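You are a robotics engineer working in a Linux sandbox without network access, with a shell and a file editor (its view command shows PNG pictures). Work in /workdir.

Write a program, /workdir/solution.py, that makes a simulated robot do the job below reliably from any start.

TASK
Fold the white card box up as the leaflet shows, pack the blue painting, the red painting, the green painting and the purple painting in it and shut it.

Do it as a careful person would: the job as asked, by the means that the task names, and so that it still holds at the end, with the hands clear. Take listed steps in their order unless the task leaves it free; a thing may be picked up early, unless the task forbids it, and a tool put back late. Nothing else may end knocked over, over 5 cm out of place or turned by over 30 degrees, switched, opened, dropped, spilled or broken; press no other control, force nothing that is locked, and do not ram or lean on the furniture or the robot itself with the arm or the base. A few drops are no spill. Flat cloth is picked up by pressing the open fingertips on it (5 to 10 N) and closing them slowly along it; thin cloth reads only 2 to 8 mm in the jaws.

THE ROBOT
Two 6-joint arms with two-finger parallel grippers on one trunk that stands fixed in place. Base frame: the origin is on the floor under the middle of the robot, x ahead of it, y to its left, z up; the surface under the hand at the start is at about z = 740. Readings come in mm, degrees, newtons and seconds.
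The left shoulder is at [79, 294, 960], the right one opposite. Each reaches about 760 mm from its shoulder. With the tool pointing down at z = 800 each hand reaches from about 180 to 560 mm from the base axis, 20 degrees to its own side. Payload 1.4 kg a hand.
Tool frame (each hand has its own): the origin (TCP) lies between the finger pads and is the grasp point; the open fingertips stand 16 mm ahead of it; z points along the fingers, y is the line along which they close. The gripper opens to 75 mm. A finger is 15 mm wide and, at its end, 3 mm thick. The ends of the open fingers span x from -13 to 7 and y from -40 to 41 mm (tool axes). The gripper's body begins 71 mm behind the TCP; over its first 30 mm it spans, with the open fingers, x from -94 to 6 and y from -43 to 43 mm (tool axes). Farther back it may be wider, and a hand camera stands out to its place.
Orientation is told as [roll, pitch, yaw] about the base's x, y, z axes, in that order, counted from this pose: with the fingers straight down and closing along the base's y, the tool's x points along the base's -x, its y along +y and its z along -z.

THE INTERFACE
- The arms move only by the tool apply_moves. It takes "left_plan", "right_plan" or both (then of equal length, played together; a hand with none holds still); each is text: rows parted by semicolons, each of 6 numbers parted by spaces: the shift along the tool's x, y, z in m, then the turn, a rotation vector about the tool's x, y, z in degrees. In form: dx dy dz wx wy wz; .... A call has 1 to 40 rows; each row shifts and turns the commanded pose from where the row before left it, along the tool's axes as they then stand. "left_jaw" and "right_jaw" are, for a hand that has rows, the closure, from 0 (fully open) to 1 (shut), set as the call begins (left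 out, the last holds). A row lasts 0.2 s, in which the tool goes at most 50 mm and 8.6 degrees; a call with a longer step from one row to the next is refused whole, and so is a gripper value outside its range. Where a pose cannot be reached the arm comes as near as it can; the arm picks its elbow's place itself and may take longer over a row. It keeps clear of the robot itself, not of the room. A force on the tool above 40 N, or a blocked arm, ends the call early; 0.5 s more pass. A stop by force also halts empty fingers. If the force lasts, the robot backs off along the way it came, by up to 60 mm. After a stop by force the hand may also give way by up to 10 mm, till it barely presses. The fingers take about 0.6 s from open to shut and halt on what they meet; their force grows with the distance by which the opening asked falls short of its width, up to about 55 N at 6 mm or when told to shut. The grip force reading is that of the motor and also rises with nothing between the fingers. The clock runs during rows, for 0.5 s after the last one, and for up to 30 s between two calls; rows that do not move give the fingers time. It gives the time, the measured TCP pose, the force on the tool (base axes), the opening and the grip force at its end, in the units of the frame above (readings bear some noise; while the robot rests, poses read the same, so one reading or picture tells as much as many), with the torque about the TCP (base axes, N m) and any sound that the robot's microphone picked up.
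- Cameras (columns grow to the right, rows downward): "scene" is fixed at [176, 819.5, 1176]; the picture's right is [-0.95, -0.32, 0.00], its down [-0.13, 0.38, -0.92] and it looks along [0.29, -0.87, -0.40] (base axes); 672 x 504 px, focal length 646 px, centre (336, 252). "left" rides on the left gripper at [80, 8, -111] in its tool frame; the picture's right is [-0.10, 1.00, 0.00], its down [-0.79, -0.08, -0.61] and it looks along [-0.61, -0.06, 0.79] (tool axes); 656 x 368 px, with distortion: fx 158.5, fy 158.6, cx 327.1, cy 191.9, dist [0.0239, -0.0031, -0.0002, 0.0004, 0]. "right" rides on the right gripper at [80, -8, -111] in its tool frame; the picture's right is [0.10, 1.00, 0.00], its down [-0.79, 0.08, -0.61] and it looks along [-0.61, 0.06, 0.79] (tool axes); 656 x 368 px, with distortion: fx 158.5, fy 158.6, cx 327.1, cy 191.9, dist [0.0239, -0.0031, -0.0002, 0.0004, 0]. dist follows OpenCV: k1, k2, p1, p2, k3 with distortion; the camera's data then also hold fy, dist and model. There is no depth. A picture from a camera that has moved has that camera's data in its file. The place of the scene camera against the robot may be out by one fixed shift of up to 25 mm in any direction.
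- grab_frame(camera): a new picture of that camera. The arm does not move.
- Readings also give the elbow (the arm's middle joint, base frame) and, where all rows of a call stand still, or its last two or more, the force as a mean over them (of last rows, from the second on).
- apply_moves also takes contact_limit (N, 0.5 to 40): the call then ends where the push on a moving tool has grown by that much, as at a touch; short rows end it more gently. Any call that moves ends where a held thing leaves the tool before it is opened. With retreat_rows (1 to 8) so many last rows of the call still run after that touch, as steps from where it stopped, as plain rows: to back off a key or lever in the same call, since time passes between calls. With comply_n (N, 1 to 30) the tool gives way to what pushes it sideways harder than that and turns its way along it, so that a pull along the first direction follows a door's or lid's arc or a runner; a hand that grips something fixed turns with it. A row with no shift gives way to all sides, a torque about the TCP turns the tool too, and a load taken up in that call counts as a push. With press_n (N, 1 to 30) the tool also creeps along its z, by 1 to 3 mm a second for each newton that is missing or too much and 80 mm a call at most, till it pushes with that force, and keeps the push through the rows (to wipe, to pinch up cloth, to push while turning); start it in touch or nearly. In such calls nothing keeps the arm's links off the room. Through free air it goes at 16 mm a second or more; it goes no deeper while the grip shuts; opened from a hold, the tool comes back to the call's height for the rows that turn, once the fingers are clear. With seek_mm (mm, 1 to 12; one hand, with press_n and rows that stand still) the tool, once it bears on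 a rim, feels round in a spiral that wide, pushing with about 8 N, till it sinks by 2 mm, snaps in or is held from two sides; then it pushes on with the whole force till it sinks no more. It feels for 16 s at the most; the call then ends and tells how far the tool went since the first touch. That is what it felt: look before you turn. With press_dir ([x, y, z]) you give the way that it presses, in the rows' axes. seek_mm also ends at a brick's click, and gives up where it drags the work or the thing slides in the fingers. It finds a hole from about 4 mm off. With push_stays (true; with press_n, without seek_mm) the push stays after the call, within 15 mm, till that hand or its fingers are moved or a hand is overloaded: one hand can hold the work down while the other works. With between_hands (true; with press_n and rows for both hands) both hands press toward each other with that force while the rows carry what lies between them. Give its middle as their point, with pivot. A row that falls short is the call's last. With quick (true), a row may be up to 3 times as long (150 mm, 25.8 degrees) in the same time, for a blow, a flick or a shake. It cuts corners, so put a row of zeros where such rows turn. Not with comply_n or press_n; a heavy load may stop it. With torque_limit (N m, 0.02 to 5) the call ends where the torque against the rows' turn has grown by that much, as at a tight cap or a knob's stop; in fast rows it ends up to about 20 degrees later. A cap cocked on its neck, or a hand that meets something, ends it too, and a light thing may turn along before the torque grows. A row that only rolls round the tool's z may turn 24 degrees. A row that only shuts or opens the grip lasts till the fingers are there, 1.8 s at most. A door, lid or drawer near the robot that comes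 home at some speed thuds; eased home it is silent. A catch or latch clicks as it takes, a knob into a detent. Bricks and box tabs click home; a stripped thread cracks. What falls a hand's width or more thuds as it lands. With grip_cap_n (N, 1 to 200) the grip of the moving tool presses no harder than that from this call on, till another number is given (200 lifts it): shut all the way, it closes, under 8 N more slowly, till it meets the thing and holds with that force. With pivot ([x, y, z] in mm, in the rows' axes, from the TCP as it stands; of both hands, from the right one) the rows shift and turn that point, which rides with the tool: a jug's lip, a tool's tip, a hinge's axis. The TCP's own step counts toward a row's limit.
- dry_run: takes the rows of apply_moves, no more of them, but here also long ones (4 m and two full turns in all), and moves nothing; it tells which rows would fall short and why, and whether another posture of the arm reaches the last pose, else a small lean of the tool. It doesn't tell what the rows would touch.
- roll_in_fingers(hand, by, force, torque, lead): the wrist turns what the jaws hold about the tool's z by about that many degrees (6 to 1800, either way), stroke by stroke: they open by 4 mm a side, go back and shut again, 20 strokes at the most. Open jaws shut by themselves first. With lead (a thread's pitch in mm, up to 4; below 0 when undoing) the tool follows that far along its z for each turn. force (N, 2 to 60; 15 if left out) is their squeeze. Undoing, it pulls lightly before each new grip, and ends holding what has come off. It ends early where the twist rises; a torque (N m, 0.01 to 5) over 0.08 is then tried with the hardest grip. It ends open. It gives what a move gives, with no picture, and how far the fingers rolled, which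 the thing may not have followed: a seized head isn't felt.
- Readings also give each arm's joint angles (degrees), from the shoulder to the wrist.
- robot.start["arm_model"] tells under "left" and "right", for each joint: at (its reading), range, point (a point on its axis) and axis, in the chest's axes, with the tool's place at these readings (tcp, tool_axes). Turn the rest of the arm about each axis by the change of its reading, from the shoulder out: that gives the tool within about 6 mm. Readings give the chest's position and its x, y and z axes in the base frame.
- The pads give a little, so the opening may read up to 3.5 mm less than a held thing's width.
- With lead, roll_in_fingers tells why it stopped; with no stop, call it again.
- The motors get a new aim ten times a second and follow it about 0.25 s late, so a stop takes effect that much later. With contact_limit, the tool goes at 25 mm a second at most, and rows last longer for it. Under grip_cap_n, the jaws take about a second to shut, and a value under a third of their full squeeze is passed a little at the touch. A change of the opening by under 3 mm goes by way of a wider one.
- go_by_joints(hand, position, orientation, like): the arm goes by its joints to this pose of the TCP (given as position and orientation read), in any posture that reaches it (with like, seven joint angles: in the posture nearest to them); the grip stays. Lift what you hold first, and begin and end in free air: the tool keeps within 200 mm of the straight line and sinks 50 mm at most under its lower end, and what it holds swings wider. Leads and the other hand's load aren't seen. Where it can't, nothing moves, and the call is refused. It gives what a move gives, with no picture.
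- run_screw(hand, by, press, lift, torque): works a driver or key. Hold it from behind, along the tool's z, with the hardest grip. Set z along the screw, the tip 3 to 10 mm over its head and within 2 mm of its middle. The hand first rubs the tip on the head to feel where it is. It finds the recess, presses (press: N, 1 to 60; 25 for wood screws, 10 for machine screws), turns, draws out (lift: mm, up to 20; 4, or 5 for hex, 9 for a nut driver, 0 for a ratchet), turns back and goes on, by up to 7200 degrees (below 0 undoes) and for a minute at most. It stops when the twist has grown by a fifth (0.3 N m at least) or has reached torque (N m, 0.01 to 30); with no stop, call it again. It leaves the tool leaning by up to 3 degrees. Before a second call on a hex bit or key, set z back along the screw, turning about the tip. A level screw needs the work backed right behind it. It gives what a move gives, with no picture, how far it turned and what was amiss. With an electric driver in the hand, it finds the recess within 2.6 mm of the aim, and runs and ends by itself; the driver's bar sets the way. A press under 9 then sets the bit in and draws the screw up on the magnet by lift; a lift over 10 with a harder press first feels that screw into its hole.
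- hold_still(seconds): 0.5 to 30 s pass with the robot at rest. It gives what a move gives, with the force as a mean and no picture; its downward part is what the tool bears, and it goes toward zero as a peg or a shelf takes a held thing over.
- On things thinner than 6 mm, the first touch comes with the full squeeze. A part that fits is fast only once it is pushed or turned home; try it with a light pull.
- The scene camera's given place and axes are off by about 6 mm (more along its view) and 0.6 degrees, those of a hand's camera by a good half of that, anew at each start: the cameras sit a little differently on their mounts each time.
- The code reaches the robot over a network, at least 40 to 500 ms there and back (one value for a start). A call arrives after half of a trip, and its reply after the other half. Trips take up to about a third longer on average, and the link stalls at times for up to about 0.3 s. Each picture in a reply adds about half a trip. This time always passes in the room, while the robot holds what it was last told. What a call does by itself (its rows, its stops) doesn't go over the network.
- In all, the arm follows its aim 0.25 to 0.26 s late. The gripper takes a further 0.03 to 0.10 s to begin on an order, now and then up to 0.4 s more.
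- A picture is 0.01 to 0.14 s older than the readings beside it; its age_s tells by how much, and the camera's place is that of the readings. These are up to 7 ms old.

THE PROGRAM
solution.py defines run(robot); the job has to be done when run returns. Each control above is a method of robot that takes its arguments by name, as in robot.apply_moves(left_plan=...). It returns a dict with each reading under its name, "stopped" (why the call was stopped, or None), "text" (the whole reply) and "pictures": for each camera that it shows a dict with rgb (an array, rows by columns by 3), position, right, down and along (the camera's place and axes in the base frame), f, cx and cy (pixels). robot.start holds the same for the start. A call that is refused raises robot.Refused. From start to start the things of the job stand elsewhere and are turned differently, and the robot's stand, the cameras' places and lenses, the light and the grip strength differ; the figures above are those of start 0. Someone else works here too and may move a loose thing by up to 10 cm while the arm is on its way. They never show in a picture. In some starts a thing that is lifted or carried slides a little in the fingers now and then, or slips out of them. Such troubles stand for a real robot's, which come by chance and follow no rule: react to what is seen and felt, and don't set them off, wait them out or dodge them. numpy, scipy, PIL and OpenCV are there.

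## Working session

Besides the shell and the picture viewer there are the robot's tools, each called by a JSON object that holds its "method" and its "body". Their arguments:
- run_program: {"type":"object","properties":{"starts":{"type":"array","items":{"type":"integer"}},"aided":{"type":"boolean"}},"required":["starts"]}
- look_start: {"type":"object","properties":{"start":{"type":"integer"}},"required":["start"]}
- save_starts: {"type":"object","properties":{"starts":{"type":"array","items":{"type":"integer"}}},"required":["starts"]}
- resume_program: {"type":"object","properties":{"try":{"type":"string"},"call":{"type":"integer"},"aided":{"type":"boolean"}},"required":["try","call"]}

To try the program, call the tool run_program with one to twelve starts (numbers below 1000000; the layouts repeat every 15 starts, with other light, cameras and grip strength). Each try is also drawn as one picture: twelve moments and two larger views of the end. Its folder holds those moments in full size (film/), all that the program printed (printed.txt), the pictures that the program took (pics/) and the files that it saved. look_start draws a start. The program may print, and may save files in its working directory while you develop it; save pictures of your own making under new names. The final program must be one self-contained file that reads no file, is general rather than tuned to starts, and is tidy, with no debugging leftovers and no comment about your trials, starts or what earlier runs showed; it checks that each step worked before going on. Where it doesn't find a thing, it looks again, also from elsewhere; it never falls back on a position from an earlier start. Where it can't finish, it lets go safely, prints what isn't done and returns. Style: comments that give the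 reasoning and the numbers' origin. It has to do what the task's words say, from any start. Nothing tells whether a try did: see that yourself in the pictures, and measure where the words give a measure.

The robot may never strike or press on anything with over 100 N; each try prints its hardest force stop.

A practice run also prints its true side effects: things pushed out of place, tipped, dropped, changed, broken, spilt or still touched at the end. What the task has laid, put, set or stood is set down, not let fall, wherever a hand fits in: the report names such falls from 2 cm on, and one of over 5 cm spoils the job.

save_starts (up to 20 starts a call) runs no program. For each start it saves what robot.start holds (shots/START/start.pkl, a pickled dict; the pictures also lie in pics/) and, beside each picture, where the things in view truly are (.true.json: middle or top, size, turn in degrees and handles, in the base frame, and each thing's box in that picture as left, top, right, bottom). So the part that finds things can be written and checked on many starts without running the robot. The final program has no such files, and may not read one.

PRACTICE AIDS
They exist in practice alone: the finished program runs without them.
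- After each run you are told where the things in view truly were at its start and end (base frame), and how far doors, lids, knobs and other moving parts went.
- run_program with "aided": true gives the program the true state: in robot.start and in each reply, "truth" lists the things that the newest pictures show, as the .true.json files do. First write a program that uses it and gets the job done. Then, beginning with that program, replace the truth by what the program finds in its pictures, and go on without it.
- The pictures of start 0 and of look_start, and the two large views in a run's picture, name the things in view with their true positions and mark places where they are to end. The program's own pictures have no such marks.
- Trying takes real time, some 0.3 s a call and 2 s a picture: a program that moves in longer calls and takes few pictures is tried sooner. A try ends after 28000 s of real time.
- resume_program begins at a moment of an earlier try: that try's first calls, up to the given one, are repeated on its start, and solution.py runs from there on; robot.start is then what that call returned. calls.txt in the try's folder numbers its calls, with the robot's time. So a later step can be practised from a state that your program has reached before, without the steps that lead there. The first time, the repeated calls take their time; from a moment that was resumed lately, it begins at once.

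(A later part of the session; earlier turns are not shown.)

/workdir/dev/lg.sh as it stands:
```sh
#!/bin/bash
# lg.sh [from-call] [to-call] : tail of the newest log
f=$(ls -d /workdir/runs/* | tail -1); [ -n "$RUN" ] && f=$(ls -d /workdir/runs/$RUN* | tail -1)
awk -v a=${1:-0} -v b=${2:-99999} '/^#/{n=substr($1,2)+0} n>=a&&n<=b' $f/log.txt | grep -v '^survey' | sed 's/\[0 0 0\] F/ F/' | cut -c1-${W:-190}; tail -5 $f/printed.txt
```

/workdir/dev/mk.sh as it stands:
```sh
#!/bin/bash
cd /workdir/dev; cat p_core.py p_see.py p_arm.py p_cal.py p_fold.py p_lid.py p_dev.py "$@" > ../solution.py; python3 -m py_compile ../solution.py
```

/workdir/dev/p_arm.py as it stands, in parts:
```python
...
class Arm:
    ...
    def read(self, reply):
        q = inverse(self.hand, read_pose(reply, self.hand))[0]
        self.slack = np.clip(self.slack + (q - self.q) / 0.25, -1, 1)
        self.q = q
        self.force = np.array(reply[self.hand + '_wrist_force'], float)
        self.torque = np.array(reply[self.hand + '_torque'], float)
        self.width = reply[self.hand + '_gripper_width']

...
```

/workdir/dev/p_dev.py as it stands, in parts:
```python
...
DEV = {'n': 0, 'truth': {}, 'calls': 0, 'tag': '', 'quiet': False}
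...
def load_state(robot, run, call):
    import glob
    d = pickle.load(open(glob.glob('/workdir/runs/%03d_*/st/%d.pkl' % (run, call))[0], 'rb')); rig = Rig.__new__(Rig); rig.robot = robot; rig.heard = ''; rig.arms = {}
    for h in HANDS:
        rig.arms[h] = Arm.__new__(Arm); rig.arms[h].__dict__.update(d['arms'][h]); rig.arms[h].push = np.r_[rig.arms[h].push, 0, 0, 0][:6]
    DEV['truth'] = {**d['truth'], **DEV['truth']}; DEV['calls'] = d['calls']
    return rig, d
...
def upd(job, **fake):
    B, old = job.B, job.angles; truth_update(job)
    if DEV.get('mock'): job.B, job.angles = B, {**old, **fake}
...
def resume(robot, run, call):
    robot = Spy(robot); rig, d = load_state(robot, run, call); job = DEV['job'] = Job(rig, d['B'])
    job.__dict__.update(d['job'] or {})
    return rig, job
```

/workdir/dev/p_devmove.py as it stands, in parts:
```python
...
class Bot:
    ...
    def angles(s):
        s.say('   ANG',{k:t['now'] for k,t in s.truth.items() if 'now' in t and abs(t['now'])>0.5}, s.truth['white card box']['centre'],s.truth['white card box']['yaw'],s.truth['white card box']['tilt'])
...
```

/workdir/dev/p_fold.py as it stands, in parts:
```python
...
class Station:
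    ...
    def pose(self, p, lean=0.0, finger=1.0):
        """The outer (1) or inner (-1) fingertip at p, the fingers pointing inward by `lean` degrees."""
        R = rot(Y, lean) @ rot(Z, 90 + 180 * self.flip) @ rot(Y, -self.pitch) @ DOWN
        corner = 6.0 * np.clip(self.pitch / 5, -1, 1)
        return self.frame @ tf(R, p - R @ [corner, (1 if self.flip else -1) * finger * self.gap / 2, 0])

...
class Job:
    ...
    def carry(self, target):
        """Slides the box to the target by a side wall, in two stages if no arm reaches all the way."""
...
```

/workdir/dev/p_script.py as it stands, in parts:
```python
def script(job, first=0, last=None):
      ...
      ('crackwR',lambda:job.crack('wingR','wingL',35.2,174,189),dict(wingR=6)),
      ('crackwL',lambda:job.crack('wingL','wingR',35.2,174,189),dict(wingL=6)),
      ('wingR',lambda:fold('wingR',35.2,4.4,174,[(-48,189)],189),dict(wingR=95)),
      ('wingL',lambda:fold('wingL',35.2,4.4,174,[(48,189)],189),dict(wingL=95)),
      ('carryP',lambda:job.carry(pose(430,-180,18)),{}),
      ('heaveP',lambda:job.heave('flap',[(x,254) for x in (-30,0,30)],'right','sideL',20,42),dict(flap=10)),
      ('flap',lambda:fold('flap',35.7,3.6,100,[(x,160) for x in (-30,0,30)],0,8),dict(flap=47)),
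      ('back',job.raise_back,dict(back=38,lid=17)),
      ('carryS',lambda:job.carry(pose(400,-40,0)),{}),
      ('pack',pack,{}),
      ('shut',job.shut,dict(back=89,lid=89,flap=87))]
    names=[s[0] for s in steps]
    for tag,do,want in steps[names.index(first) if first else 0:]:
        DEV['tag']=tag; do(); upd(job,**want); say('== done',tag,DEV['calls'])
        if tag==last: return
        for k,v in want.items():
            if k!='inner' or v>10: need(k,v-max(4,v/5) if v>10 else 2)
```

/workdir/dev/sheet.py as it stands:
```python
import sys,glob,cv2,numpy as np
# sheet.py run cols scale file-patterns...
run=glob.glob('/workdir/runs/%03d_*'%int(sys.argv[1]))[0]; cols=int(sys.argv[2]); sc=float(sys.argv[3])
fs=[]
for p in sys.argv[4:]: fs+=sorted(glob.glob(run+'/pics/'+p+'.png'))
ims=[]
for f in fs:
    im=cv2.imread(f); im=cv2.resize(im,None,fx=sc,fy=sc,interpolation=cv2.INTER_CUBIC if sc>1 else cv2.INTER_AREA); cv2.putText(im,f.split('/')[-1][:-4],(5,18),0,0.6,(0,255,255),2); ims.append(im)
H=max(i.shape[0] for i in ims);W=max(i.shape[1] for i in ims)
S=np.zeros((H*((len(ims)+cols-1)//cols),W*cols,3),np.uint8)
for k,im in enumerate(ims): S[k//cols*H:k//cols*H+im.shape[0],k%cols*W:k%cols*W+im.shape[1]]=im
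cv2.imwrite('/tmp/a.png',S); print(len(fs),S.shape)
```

```bash
cd /workdir; dev/lg.sh 472 | cut -c1-190 | head -70
```

```text
#473 look scene earL=89.7 top=78.7 inner=100.1 front=89.4 sideL=88.4 earR?=89.5 sideR=88.5 heelL=88.8 heelR?=89.5 back?=38.5 wingL=97.5 lid=17.0 wingR=97.5 flap=47.2 box(425 -183 741 y16 t0)
#474 carryS r[-95 -1 69] e[-2 0 0] F[0 0 0] w36 l[24 525 161] e[-1 1 1] F[0 0 -1] w0 heelR=88.6
#475 look right 
#476 look scene 
#477 carryS r[-96 0 21] e[-2 0 1] F[0 0 1] w36 
#478 carryS r[-96 -1 19] e[-3 -1 0] F[1 0 1] w2 box(420 -185 744 y16 t2)
#479 carryS r[-76 166 21] e[-2 -2 2] F[-2 -1 1] w2 box(398 -46 747 y-1 t2)
#480 carryS r[-75 167 22] e[0 -1 2] F[-1 -1 0] w30 back=36.6 box(398 -46 741 y-1 t0)
#481 carryS r[-77 167 71] e[1 -2 2] F[1 0 0] w30 
#482 look scene 
== done carryS 482
#483 pack l[-72 453 53] e[-2 1 0] F[0 1 1] w72 r[-97 -285 162] e[-2 2 2] F[0 0 1] w30 
#484 look left 
#485 look scene 
#486 pack l[-72 453 23] e[-2 1 0] F[-1 0 0] w72 
#487 pack l[-72 451 22] e[-2 -2 -1] F[-1 -1 0] w72 
#488 pack l[-70 452 23] e[0 -1 0] F[-2 -1 0] w72 
#489 pack l[-70 452 2] e[0 0 -1] F[0 0 0] w72 
#490 pack l[-70 452 1] e[0 0 -2] F[-1 1 0] w46 
grip 45.8
#491 pack l[-70 452 65] e[0 1 1] F[0 0 -1] w46 
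#492 pack l[-38 1 63] e[-2 -1 -2] F[-1 3 0] w46 back=41.3 box(224 -286 741 y-14 t0)
#493 pack l[-41 2 -1] e[-5 0 -7] F[-2 3 3] w46 back=38.6 box(223 -288 741 y-15 t0)
#494 pack l[-38 -2 6] e[-1 -4 1] F[2 -3 -1] w61 
#495 pack l[-40 1 57] e[-3 -1 -4] F[3 -3 -1] w61 back=40.3 box(224 -290 743 y-17 t3)
#496 pack r[-66 -365 55] e[-1 1 2] F[-1 1 1] w72 l[-100 372 162] e[0 0 2] F[1 0 1] w61 back=38.4 box(224 -290 741 y-17 t0)
#497 look right 
#498 look scene 
#499 pack r[-66 -365 25] e[-1 1 2] F[0 0 0] w72 
#500 pack r[-63 -367 22] e[2 -1 -1] F[1 -1 0] w72 
#501 pack r[-63 -367 22] e[1 -1 -1] F[1 0 -1] w72 
#502 pack r[-67 -366 22] e[-2 0 -1] F[2 -1 0] w72 
#503 pack r[-66 -366 23] e[-1 0 0] F[-1 1 0] w72 
#504 pack r[-69 -365 2] e[-5 1 -1] F[0 -1 1] w72 
#505 pack r[-70 -365 0] e[-5 1 -3] F[0 0 3] w47 
grip 47.3
#506 pack r[-67 -366 65] e[-2 0 0] F[1 -1 -2] w46 
#507 pack r[38 1 67] e[1 0 2] F[-2 -2 -1] w46 
#508 pack r[35 2 2] e[-1 0 -4] F[0 0 2] w46 
#509 pack r[36 2 7] e[1 0 2] F[2 1 0] w60 
#510 pack r[36 1 60] e[0 -1 -1] F[-1 -1 0] w60 
#511 pack l[39 453 54] e[-2 1 1] F[1 0 1] w72 r[-92 -287 161] e[3 0 1] F[1 1 0] w60 
#512 look left 
#513 look scene 
#514 pack l[38 453 23] e[-3 1 0] F[0 0 0] w72 
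#515 pack l[38 452 22] e[-3 -2 -1] F[-1 -1 0] w72 
#516 pack l[38 452 21] e[-2 -2 -1] F[-2 -1 1] w72 
#517 pack l[42 453 23] e[2 -1 0] F[-1 0 1] w72 
#518 pack l[43 452 23] e[2 -1 1] F[2 1 0] w72 
#519 pack l[42 452 2] e[1 0 -1] F[0 0 1] w72 
#520 pack l[41 452 1] e[0 0 -2] F[-2 0 3] w47 
grip 47.3
#521 pack l[41 451 61] e[1 -1 -3] F[0 0 -1] w46 
#522 pack l[-40 0 62] e[-4 -2 -3] F[1 -1 1] w46 box(222 -292 741 y-17 t0)
#523 pack l[-40 2 15] e[-4 0 -7] F[0 -2 2] w46 
#524 pack l[-40 3 18] e[-4 1 -3] F[0 0 -1] w60 
#525 pack l[-39 1 73] e[-2 -1 -4] F[1 0 -1] w60 
#526 pack r[40 -365 56] e[-2 -2 3] F[1 0 0] w72 l[-100 372 163] e[0 0 3] F[1 -1 0] w60 
#527 look right 
#528 look scene 
#529 pack r[41 -366 23] e[-2 -2 0] F[1 0 1] w72 
#530 pack r[41 -365 22] e[0 1 -1] F[-2 0 0] w72 
#531 pack r[41 -363 3] e[-1 1 0] F[-1 0 0] w72 
#532 pack r[39 -362 0] e[-3 2 -3] F[-2 0 0] w46 
grip 45.5
#533 pack r[41 -362 64] e[-1 1 -1] F[1 0 -1] w46 
#534 pack r[37 4 66] e[1 2 0] F[3 2 0] w46 
#535 pack r[33 1 16] e[-3 -1 -6] F[-3 -2 1] w46 
#536 pack r[36 3 23] e[0 1 2] F[0 -1 -1] w61 
#537 pack r[36 3 75] e[0 1 -2] F[0 0 -1] w61 
```

View /workdir/runs/063_start13/film.png

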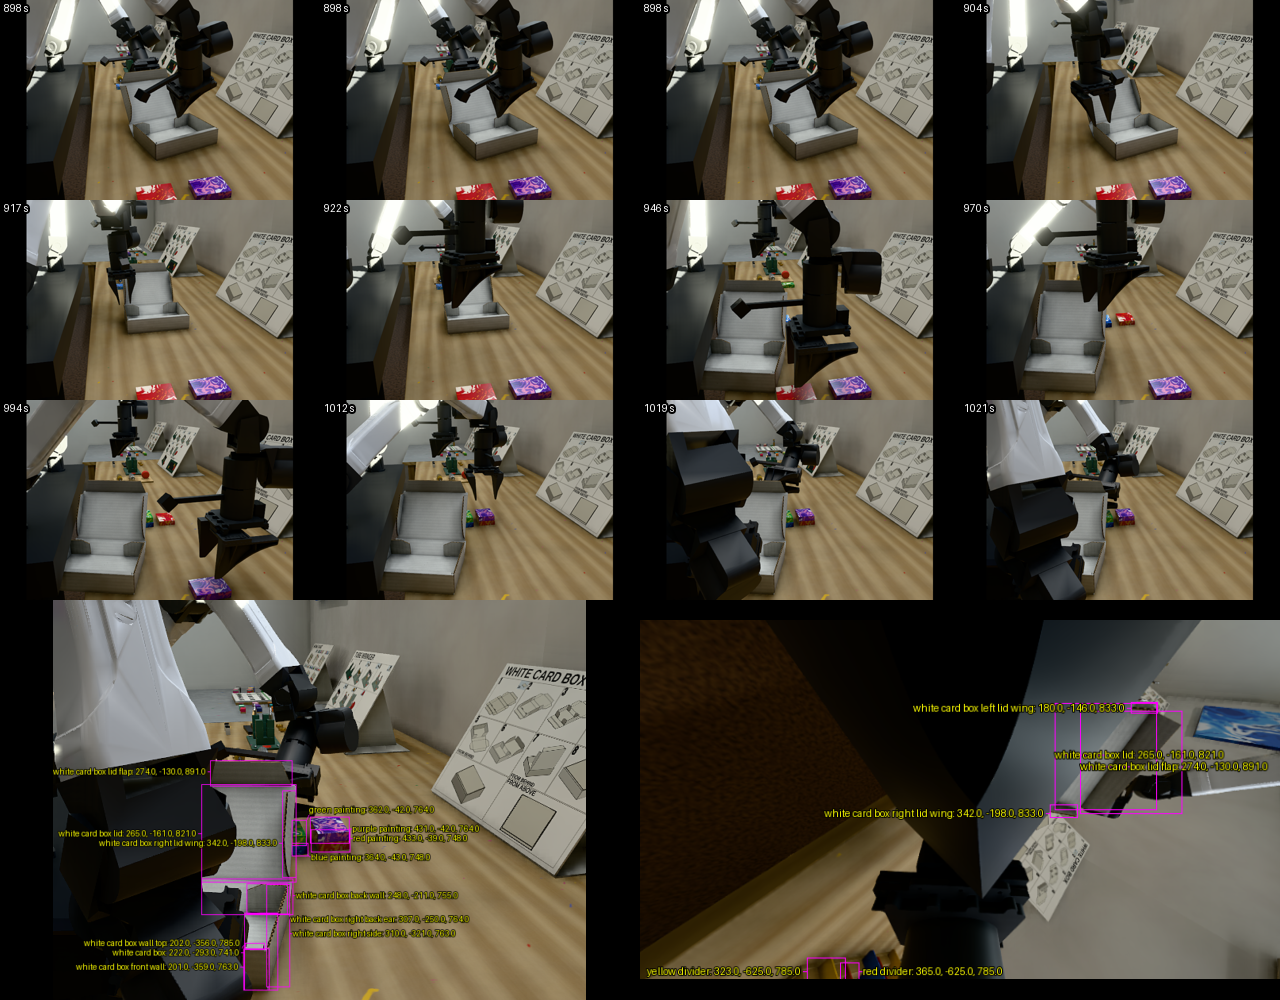

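```bash
cd /workdir/dev
python3 - <<'E'
s=open('p_script.py').read()
s=s.replace("""      ('carryS',lambda:job.carry(pose(400,-40,0)),{}),
      ('pack',pack,{}),
""","""      ('carryK',lambda:job.carry(pose(420,0,-90)),{}),
      ('pack',pack,{}),
      ('carryS',lambda:job.carry(pose(400,-40,0)),{}),
""").replace("-36,","-33,").replace("',36,","',33,")
open('p_script.py','w').write(s)
E
grep -n "blue" p_script.py
cat > e35.py <<'E'
def run(robot):
    rig,job=resume(robot,61,482); upd(job); 
    if DEV.get('mock'): job.angles.update(back=36,lid=16)
    script(job,'pack')
E
./mk.sh p_script.py e35.py; python3 mock.py
```

```text
3:        for c,hand,t in (('blue','left',pose(330,410,0)),('green','left',pose(440,410,0)),('red','right',pose(330,-410,0)),('purple','right',pose(440,-410,0))):
8:        for c,hand,x,z in (('blue','left',-33,3),('red','right',33,3),('green','left',-33,19),('purple','right',33,19)):
143 lines
pack           hands 220 table  70 trunk 140 joints  17 reach  26
carryS         hands 235 table  76 trunk 116 joints  17 reach  25
shut           hands  17 table  40 trunk 111 joints  25 reach  25
```

{"method": "resume_program", "body": {"try": "061_start13", "call": 482, "aided": true}}

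```text
start 13: the program ran to its end; ended at 1082 s after 97 calls; force stops 0; side effects: none; picture: runs/064_start13/film.png
truly, at the start (base frame, mm): white card box middle [405.0, -11.0, 741.0], turned -105.0 degrees; blue painting middle [413.0, 195.0, 748.0], turned -118.0 degrees; white card box inside top [407.0, -11.0, 743.0], turned -105.0 degrees; red painting middle [397.0, -276.0, 748.0], turned 41.0 degrees; green painting middle [638.0, 208.0, 748.0], turned 61.0 degrees; purple painting middle [588.0, -276.0, 748.0], turned 140.0 degrees; white card box left front ear middle [345.0, 122.0, 741.0], turned to -0.0 degrees (shut 90.0, open 0.0); white card box wall top middle [294.0, 19.0, 741.0], turned to -0.0 degrees (shut 90.0, open 0.0); white card box inner wall middle [270.0, 25.0, 741.0], turned to 0.0 degrees (shut 90.0, open 0.0); white card box front wall middle [318.0, 12.0, 741.0], turned to -0.0 degrees (shut 90.0, open 0.0); white card box left side middle [435.0, 98.0, 741.0], turned to 0.0 degrees (shut 90.0, open 0.0); white card box right front ear middle [287.0, -96.0, 741.0], turned to -0.0 degrees (shut 90.0, open 0.0); white card box right side middle [376.0, -120.0, 741.0], turned to 0.0 degrees (shut 90.0, open 0.0); white card box left back ear middle [522.0, 75.0, 741.0], turned to 0.0 degrees (shut 90.0, open 0.0); white card box right back ear middle [463.0, -143.0, 741.0], turned to 0.0 degrees (shut 90.0, open 0.0); white card box back wall middle [493.0, -34.0, 741.0], turned to -0.0 degrees (shut 90.0, open 0.0)
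truly, at the end (base frame, mm): white card box middle [407.0, -43.0, 741.0], turned -2.0 degrees; white card box inside top [407.0, -42.0, 743.0], turned -2.0 degrees; white card box wall top middle [405.0, -109.0, 785.0], turned to 78.3 degrees (shut 90.0, open 0.0); white card box front wall middle [405.0, -113.0, 763.0], turned to 89.5 degrees (shut 90.0, open 0.0); white card box inner wall middle [405.0, -106.0, 765.0], turned to 100.5 degrees (shut 90.0, open 0.0); white card box left front ear middle [341.0, -107.0, 763.0], turned to 89.5 degrees (shut 90.0, open 0.0); white card box back wall middle [409.0, 26.0, 763.0], turned to 89.5 degrees (shut 90.0, open 0.0); white card box lid middle [407.0, -38.0, 781.0], turned to 93.4 degrees (shut 90.0, open 0.0); white card box left back ear middle [342.0, 24.0, 763.0], turned to 89.5 degrees (shut 90.0, open 0.0); white card box left lid wing middle [322.0, -37.0, 765.0], turned to 97.4 degrees (shut 90.0, open 0.0); white card box right side middle [499.0, -46.0, 763.0], turned to 89.4 degrees (shut 90.0, open 0.0); white card box left side middle [315.0, -41.0, 763.0], turned to 89.4 degrees (shut 90.0, open 0.0); card box leaflet middle [804.0, -26.0, 873.0], turned -90.0 degrees
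truly, parts that move: white card box left front ear turns from 90 (shut) to 0 (open) degrees: -0 at the start, -0 to 89.7 on the way, 89.5 at the end; white card box wall top turns from 90 (shut) to 0 (open) degrees: -0 at the start, -0 to 78.8 on the way, 78.3 at the end; white card box inner wall turns from 90 (shut) to 0 (open) degrees: 0 at the start, 0 to 100.5 on the way, 100.5 at the end; white card box front wall turns from 90 (shut) to 0 (open) degrees: -0 at the start, -0 to 89.5 on the way, 89.5 at the end; white card box left side turns from 90 (shut) to 0 (open) degrees: 0 at the start, 0 to 89.4 on the way, 89.4 at the end; white card box right front ear turns from 90 (shut) to 0 (open) degrees: -0 at the start, -0 to 89.9 on the way, 89.9 at the end; white card box right side turns from 90 (shut) to 0 (open) degrees: 0 at the start, 0 to 89.4 on the way, 89.4 at the end; white card box left back ear turns from 90 (shut) to 0 (open) degrees: 0 at the start, 0 to 90.5 on the way, 89.5 at the end
```

```bash
cd /workdir; dev/lg.sh 536 | cut -c1-190 | head -70; python3 dev/sheet.py 64 2 1.2 $(ls runs/064_start13/pics | grep png | tail -4 | sed 's/.png//')
```

```text
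#536 pack r[31 2 66] e[-2 0 0] F[1 -1 1] w46 
#537 pack r[33 1 19] e[0 -1 -3] F[0 0 3] w46 
#538 pack r[32 1 22] e[-1 -1 0] F[-1 1 -1] w60 
#539 pack r[31 2 76] e[-2 0 -1] F[-1 2 -1] w60 
#540 look scene 
== done pack 540
#541 carryS r[93 2 70] e[1 -2 -2] F[0 0 1] w36 l[-335 -121 161] e[-1 -1 1] F[1 1 1] w60 
#542 look right 
#543 look scene 
#544 carryS r[95 3 22] e[1 -2 0] F[-1 -1 0] w36 
#545 carryS r[96 4 20] e[2 -1 -2] F[0 -1 1] w3 box(419 -12 743 y-91 t1)
#546 carryS r[30 79 20] e[-1 2 -1] F[1 -4 -2] w3 box(407 -44 743 y-1 t1)
#547 carryS r[28 78 21] e[-1 2 -1] F[-1 -1 0] w30 box(406 -44 741 y-1 t0)
#548 carryS r[48 79 65] e[1 1 -2] F[0 -1 -1] w30 
#549 look scene 
== done carryS 549
#550 shut l[1 288 85] e[1 2 -2] F[-2 -1 1] w55 r[0 -100 80] e[0 -1 0] F[2 0 -1] w0 
#551 look left 
#552 look right 
#553 look scene 
#554 shut l[-2 170 40] e[-2 2 -5] F[1 1 -1] w55 r[-2 -75 23] e[-3 1 0] F[0 0 1] w0 
#555 shut l[-3 129 60] e[-2 1 -3] F[2 0 0] w55 r[-3 -72 23] e[-3 1 1] F[0 -1 1] w0 back=54.8 lid=18.0
#556 shut l[-3 93 67] e[-3 -1 -5] F[1 1 -1] w55 r[-3 -71 23] e[-2 2 1] F[-2 -1 0] w0 back=76.7 lid=22.4 box(407 -42 742 y-2 t0)
#557 shut l[-3 60 59] e[-3 2 -5] F[-2 3 1] w55 r[-2 -70 23] e[-2 3 1] F[-1 -2 1] w0 heelL=90.1 heelR=90.1 back=90.6 lid=40.7
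#558 shut l[-3 52 50] e[-3 1 -1] F[-1 3 3] w55 r[-3 -70 23] e[-2 3 1] F[-1 -3 0] w0 lid=56.1
#559 shut l[-3 51 34] e[-3 2 -6] F[-1 2 3] w55 r[-2 -70 23] e[-2 2 1] F[0 -1 1] w0 lid=77.8
#560 shut l[-3 51 32] e[-3 2 0] F[-1 3 8] w55 r[-2 -71 22] e[-2 0 0] F[-1 0 0] w0 lid=80.6 flap=43.3
#561 shut l[-2 51 29] e[-1 4 -3] F[0 -1 8] w56 r[-3 -80 19] e[-3 -1 -3] F[0 1 0] w0 lid=85.2 flap=36.6
#562 shut r[1 -106 29] e[1 1 1] F[-2 0 0] w0 
#563 look left 
#564 look right 
#565 look scene 
prop [3.9 2.4 11.2]
#566 shut r[1 -89 32] e[1 -1 2] F[-1 -1 0] w0 l[-3 52 29] e[-1 0 0] F[0 0 5] w55 back=89.0 lid=86.8 flap=33.5
#567 shut r[0 -86 29] e[0 -2 -1] F[-2 -3 0] w0 l[-4 51 30] e[-3 -2 1] F[1 2 5] w55 lid=84.7 flap=45.7
#568 shut r[0 -79 34] e[0 0 -4] F[0 -3 -2] w0 l[-4 51 31] e[-1 1 0] F[2 3 5] w55 back=88.1 lid=82.2 flap=58.7
#569 shut r[0 -74 45] e[0 1 -3] F[0 -3 -1] w0 l[-4 53 34] e[-1 0 3] F[1 2 4] w54 heelL=89.1 back=85.7 lid=78.8 flap=67.4
#570 shut r[0 -65 48] e[0 0 -2] F[-1 -4 -1] w0 l[-4 54 35] e[-1 0 3] F[1 3 4] w55 lid=76.3 flap=83.2
#571 shut r[0 -54 50] e[0 3 0] F[2 -3 0] w0 l[-4 54 37] e[-1 0 4] F[-1 3 5] w55 back=84.5 lid=74.3 flap=99.8
#572 shut r[0 -50 49] e[1 5 -1] F[1 -3 -2] w0 l[-4 54 37] e[-2 -1 4] F[0 3 5] w55 flap=105.9
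#573 shut r[-1 -54 48] e[0 4 -2] F[1 -3 -4] w0 l[-4 53 37] e[-2 -1 6] F[-1 5 9] w55 back=87.6 lid=72.1 flap=102.1
#574 shut r[-1 -56 47] e[0 3 -3] F[1 -2 -4] w0 l[-4 50 38] e[-2 -1 8] F[0 6 12] w55 heelL=90.1 back=90.6 lid=69.5 flap=103.8
#575 shut r[-1 -59 46] e[-1 1 -4] F[1 -2 0] w0 l[-4 51 30] e[-1 0 1] F[-1 5 12] w55 back=89.4 lid=86.8 flap=92.4
#576 shut r[0 -119 79] e[0 0 -1] F[1 1 0] w0 l[-2 50 26] e[1 2 -3] F[2 1 13] w55 sideL=89.4 sideR=89.4 back=90.4 lid=92.5 flap=87.8
#577 shut l[-3 51 26] e[-1 0 -1] F[1 3 14] w55 
#578 shut l[-5 103 130] e[-3 1 -4] F[1 -1 -2] w54 back=89.5 lid=93.4 flap=86.7
#579 look scene 
== done shut 579
4 (1210, 1612, 3)
```

View /tmp/a.png

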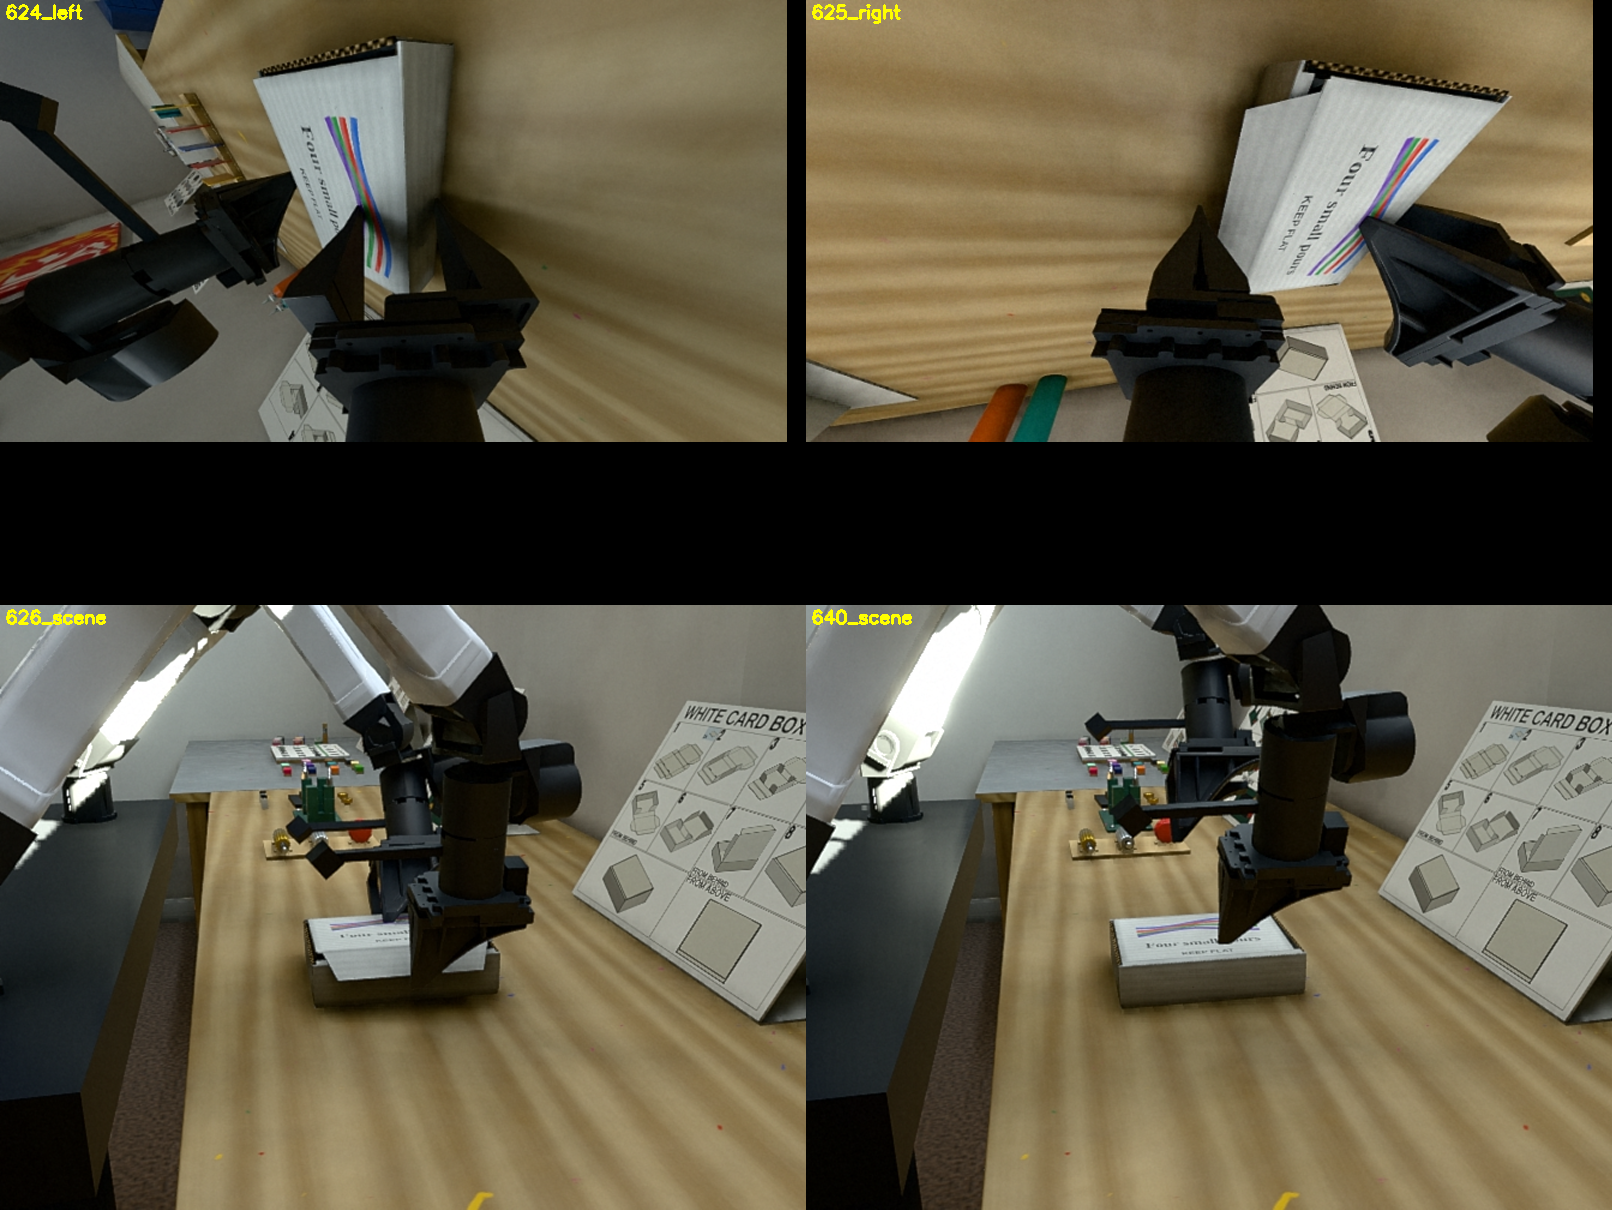

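```bash
cd /workdir
cp -r dev /workdir/dev_backup_64; python3 - <<'E'
import pickle,glob
for r in range(54,65):
    fs=sorted(glob.glob('runs/%03d_*/snap_*.pkl'%r))
    out=[];last=None
    for f in fs:
        d=pickle.load(open(f,'rb'))
        if d['tag']!=last: out.append(' |%s %s:'%(d['tag'],f[-7:-4])); last=d['tag']
        out.append(d['cam'][0])
    print(r,''.join(out))
E
python3 -c "
import json;d=json.load(open('/workdir/shots/0/pics/000_scene.true.json'));print(d if isinstance(d,dict) else [(t['name'],t.get('centre')) for t in d])" | cut -c1-1500; ls shots/0 shots/0/pics
```

```text
54  | 003:lllllllrrrrrrrs |park 033:lslsrsrss |crackR 080:lrss |crackL 098:lrss |sideR 117:lrss |sideL 139:lrss |carryR 159:rss |earR 169:lrss |heelR 186:lrss |carryL 201:lss |earL 211:lrss |heelL 228:lrss |carryH 243:lss |heave 252:lrss |carryF 268:rss |crease 277:lrss
55  | 292:s |roll 315:s |carryW 317:rss |crackwR 326:lrss |crackwL 345:lrss |wingR 364:lrss |wingL 385:lrss
56  | 384:s |wingL 386:lrss
57  | 384:s |wingL 386:lrss |carryP 410:rss |heaveP 419:lrss
58  | 434:s |flap 436:lrss |back 458:lrs
59  | 003:lllllllrrrrrrrslllllllrrrrlllllllrrrrrrrslllllllrrrrlllllllrrrrlllllllrrrr
60  | 434:s |flap 436:lrss |back 455:lrss
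61  | 473:s |carryK 475:rss |pack 484:lsrslsrss |carryS 540:rss |shut 549:lrslrss
62  | 548:s |shut 550:lrslrss
63  | 473:s |carryS 475:rss |pack 484:lsrslsrss |shut 540:lrs
64  | 483:s |pack 485:lsrslsrss |carryS 542:rss |shut 551:lrslrss
{'time_s': 0.0, 'things': [{'name': 'white card box', 'centre': [398.0, 3.0, 741.0], 'size': [183.0, 138.0, 3.0], 'yaw': -119.0, 'tilt': 0, 'foot_top_z': [740.0, 743.0], 'box': [301, 248, 458, 319]}, {'name': 'blue painting', 'centre': [256.0, 295.0, 748.0], 'size': [70.0, 50.0, 16.0], 'yaw': 66.0, 'tilt': 0, 'foot_top_z': [740.0, 756.0], 'box': [398, 388, 481, 455]}, {'name': 'white card box inside', 'top': [400.0, 2.0, 743.0], 'size': [156.0, 101.0], 'yaw': -119.0}, {'name': 'red painting', 'centre': [271.0, -252.0, 748.0], 'size': [70.0, 50.0, 16.0], 'yaw': 109.0, 'tilt': 0, 'foot_top_z': [740.0, 756.0], 'box': [473, 213, 511, 237]}, {'name': 'green painting', 'centre': [384.0, 279.0, 748.0], 'size': [70.0, 50.0, 16.0], 'yaw': -129.0, 'tilt': 0, 'foot_top_z': [740.0, 756.0], 'box': [285, 359, 365, 414]}, {'name': 'purple painting', 'centre': [421.0, -230.0, 748.0], 'size': [70.0, 50.0, 16.0], 'yaw': -145.0, 'tilt': 0, 'foot_top_z': [740.0, 756.0], 'box': [380, 208, 428, 230]}, {'name': 'white card box left front ear', 'centre': [373.0, 147.0, 741.0], 'handles': [[350.0, 149.0, 741.0]], 'moves': 'turns', 'axis': [0.49, 0.87, 0.0], 'pivot': [397.0, 134.0, 741.0], 'now': -0.0, 'shut_open': [90.0, 0.0], 'box': [344, 318, 396, 345]}, {'name': 'white card box right side', 'centre': [343.0, -96.0, 741.0], 'moves': 'turns', 'axis': [-0.87, 0.49, 0.0], 'pivot': [353.0, -77.0, 741.0], 'now': 0.0, 'shut_open': [90.0, 0.0], 'box': [393, 241, 475, 276]}, {'name': 'white card box right 
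shots/0:
pics
start.pkl

shots/0/pics:
000_left.json
000_left.png
000_left.true.json
000_right.json
000_right.png
000_right.true.json
000_scene.json
000_scene.png
000_scene.true.json
```

```bash
cd /workdir; cat > dev/snaps.py <<'E'
import sys,glob,pickle,cv2,numpy as np
# snaps.py cols scale RUN:call ...
cols=int(sys.argv[1]); sc=float(sys.argv[2]); ims=[]
for a in sys.argv[3:]:
    r,c=a.split(':'); f=[f for d in sorted(glob.glob('/workdir/runs/%03d_*'%int(r))) for f in glob.glob(d+'/snap_%03d.pkl'%int(c))][0]
    d=pickle.load(open(f,'rb')); im=np.ascontiguousarray(d['pic']['rgb'][...,::-1]); im=cv2.resize(im,None,fx=sc,fy=sc,interpolation=cv2.INTER_AREA if sc<1 else cv2.INTER_CUBIC)
    cv2.putText(im,a+' '+d['tag'],(5,18),0,0.6,(0,255,255),2); ims.append(im)
H=max(i.shape[0] for i in ims);W=max(i.shape[1] for i in ims)
S=np.zeros((H*((len(ims)+cols-1)//cols),W*cols,3),np.uint8)
for k,im in enumerate(ims): S[k//cols*H:k//cols*H+im.shape[0],k%cols*W:k%cols*W+im.shape[1]]=im
cv2.imwrite('/tmp/a.png',S)
E
python3 dev/snaps.py 3 1 54:33 54:169 54:170 54:186 54:187 54:243 54:277 54:278 55:326 55:364 60:455 60:456 64:485 64:526 64:542
```

```text
Traceback (most recent call last):
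  File "/workdir/dev/snaps.py", line 5, in <module>
    r,c=a.split(':'); f=[f for d in sorted(glob.glob('/workdir/runs/%03d_*'%int(r))) for f in glob.glob(d+'/snap_%03d.pkl'%int(c))][0]
                        ~~~~~~~~~~~~~~~~~~~~~~~~~~~~~~~~~~~~~~~~~~~~~~~~~~~~~~~~~~~~~~~~~~~~~~~~~~~~~~~~~~~~~~~~~~~~~~~~~~~~~~~~~~~^^^
IndexError: list index out of range
```

View /tmp/a.png

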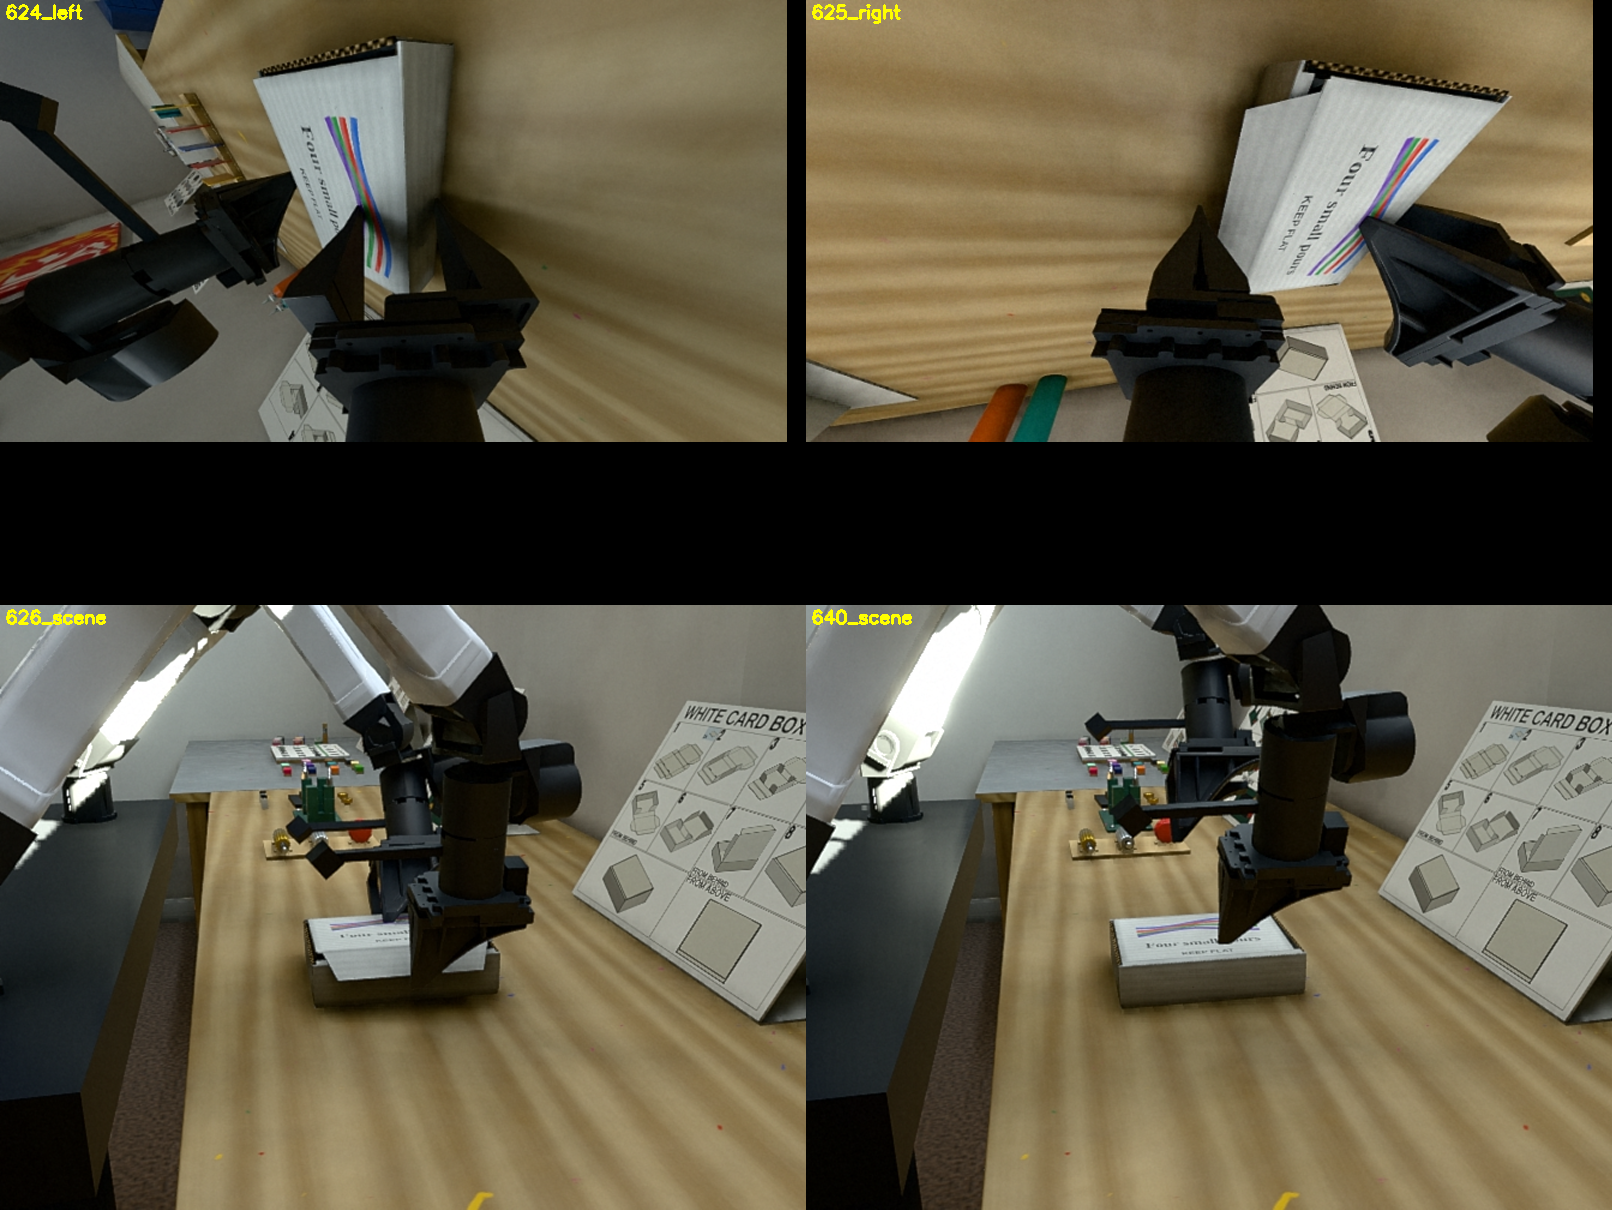

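```bash
cd /workdir; python3 dev/snaps.py 3 0.95 54:33 54:169 54:170 54:186 54:187 54:243 54:277 54:278 55:326 55:364 60:455 60:456 64:485 64:513 64:542 || ls runs/064_start13
```

```text
calls.txt
film
film.png
log.txt
pics
printed.txt
snap_483.pkl
snap_485.pkl
snap_486.pkl
snap_499.pkl
snap_500.pkl
snap_514.pkl
snap_515.pkl
snap_529.pkl
snap_530.pkl
snap_540.pkl
snap_542.pkl
snap_543.pkl
snap_549.pkl
snap_551.pkl
snap_552.pkl
snap_553.pkl
snap_563.pkl
snap_564.pkl
snap_565.pkl
snap_579.pkl
solution.py
stTraceback (most recent call last):
  File "/workdir/dev/snaps.py", line 5, in <module>
    r,c=a.split(':'); f=[f for d in sorted(glob.glob('/workdir/runs/%03d_*'%int(r))) for f in glob.glob(d+'/snap_%03d.pkl'%int(c))][0]
                        ~~~~~~~~~~~~~~~~~~~~~~~~~~~~~~~~~~~~~~~~~~~~~~~~~~~~~~~~~~~~~~~~~~~~~~~~~~~~~~~~~~~~~~~~~~~~~~~~~~~~~~~~~~~^^^
IndexError: list index out of range
```

```bash
cd /workdir; python3 dev/snaps.py 3 0.95 54:33 54:169 54:170 54:186 54:187 54:243 54:277 54:278 55:326 55:364 60:455 60:456 64:485 64:514 64:542
```

```text
(no output)
```

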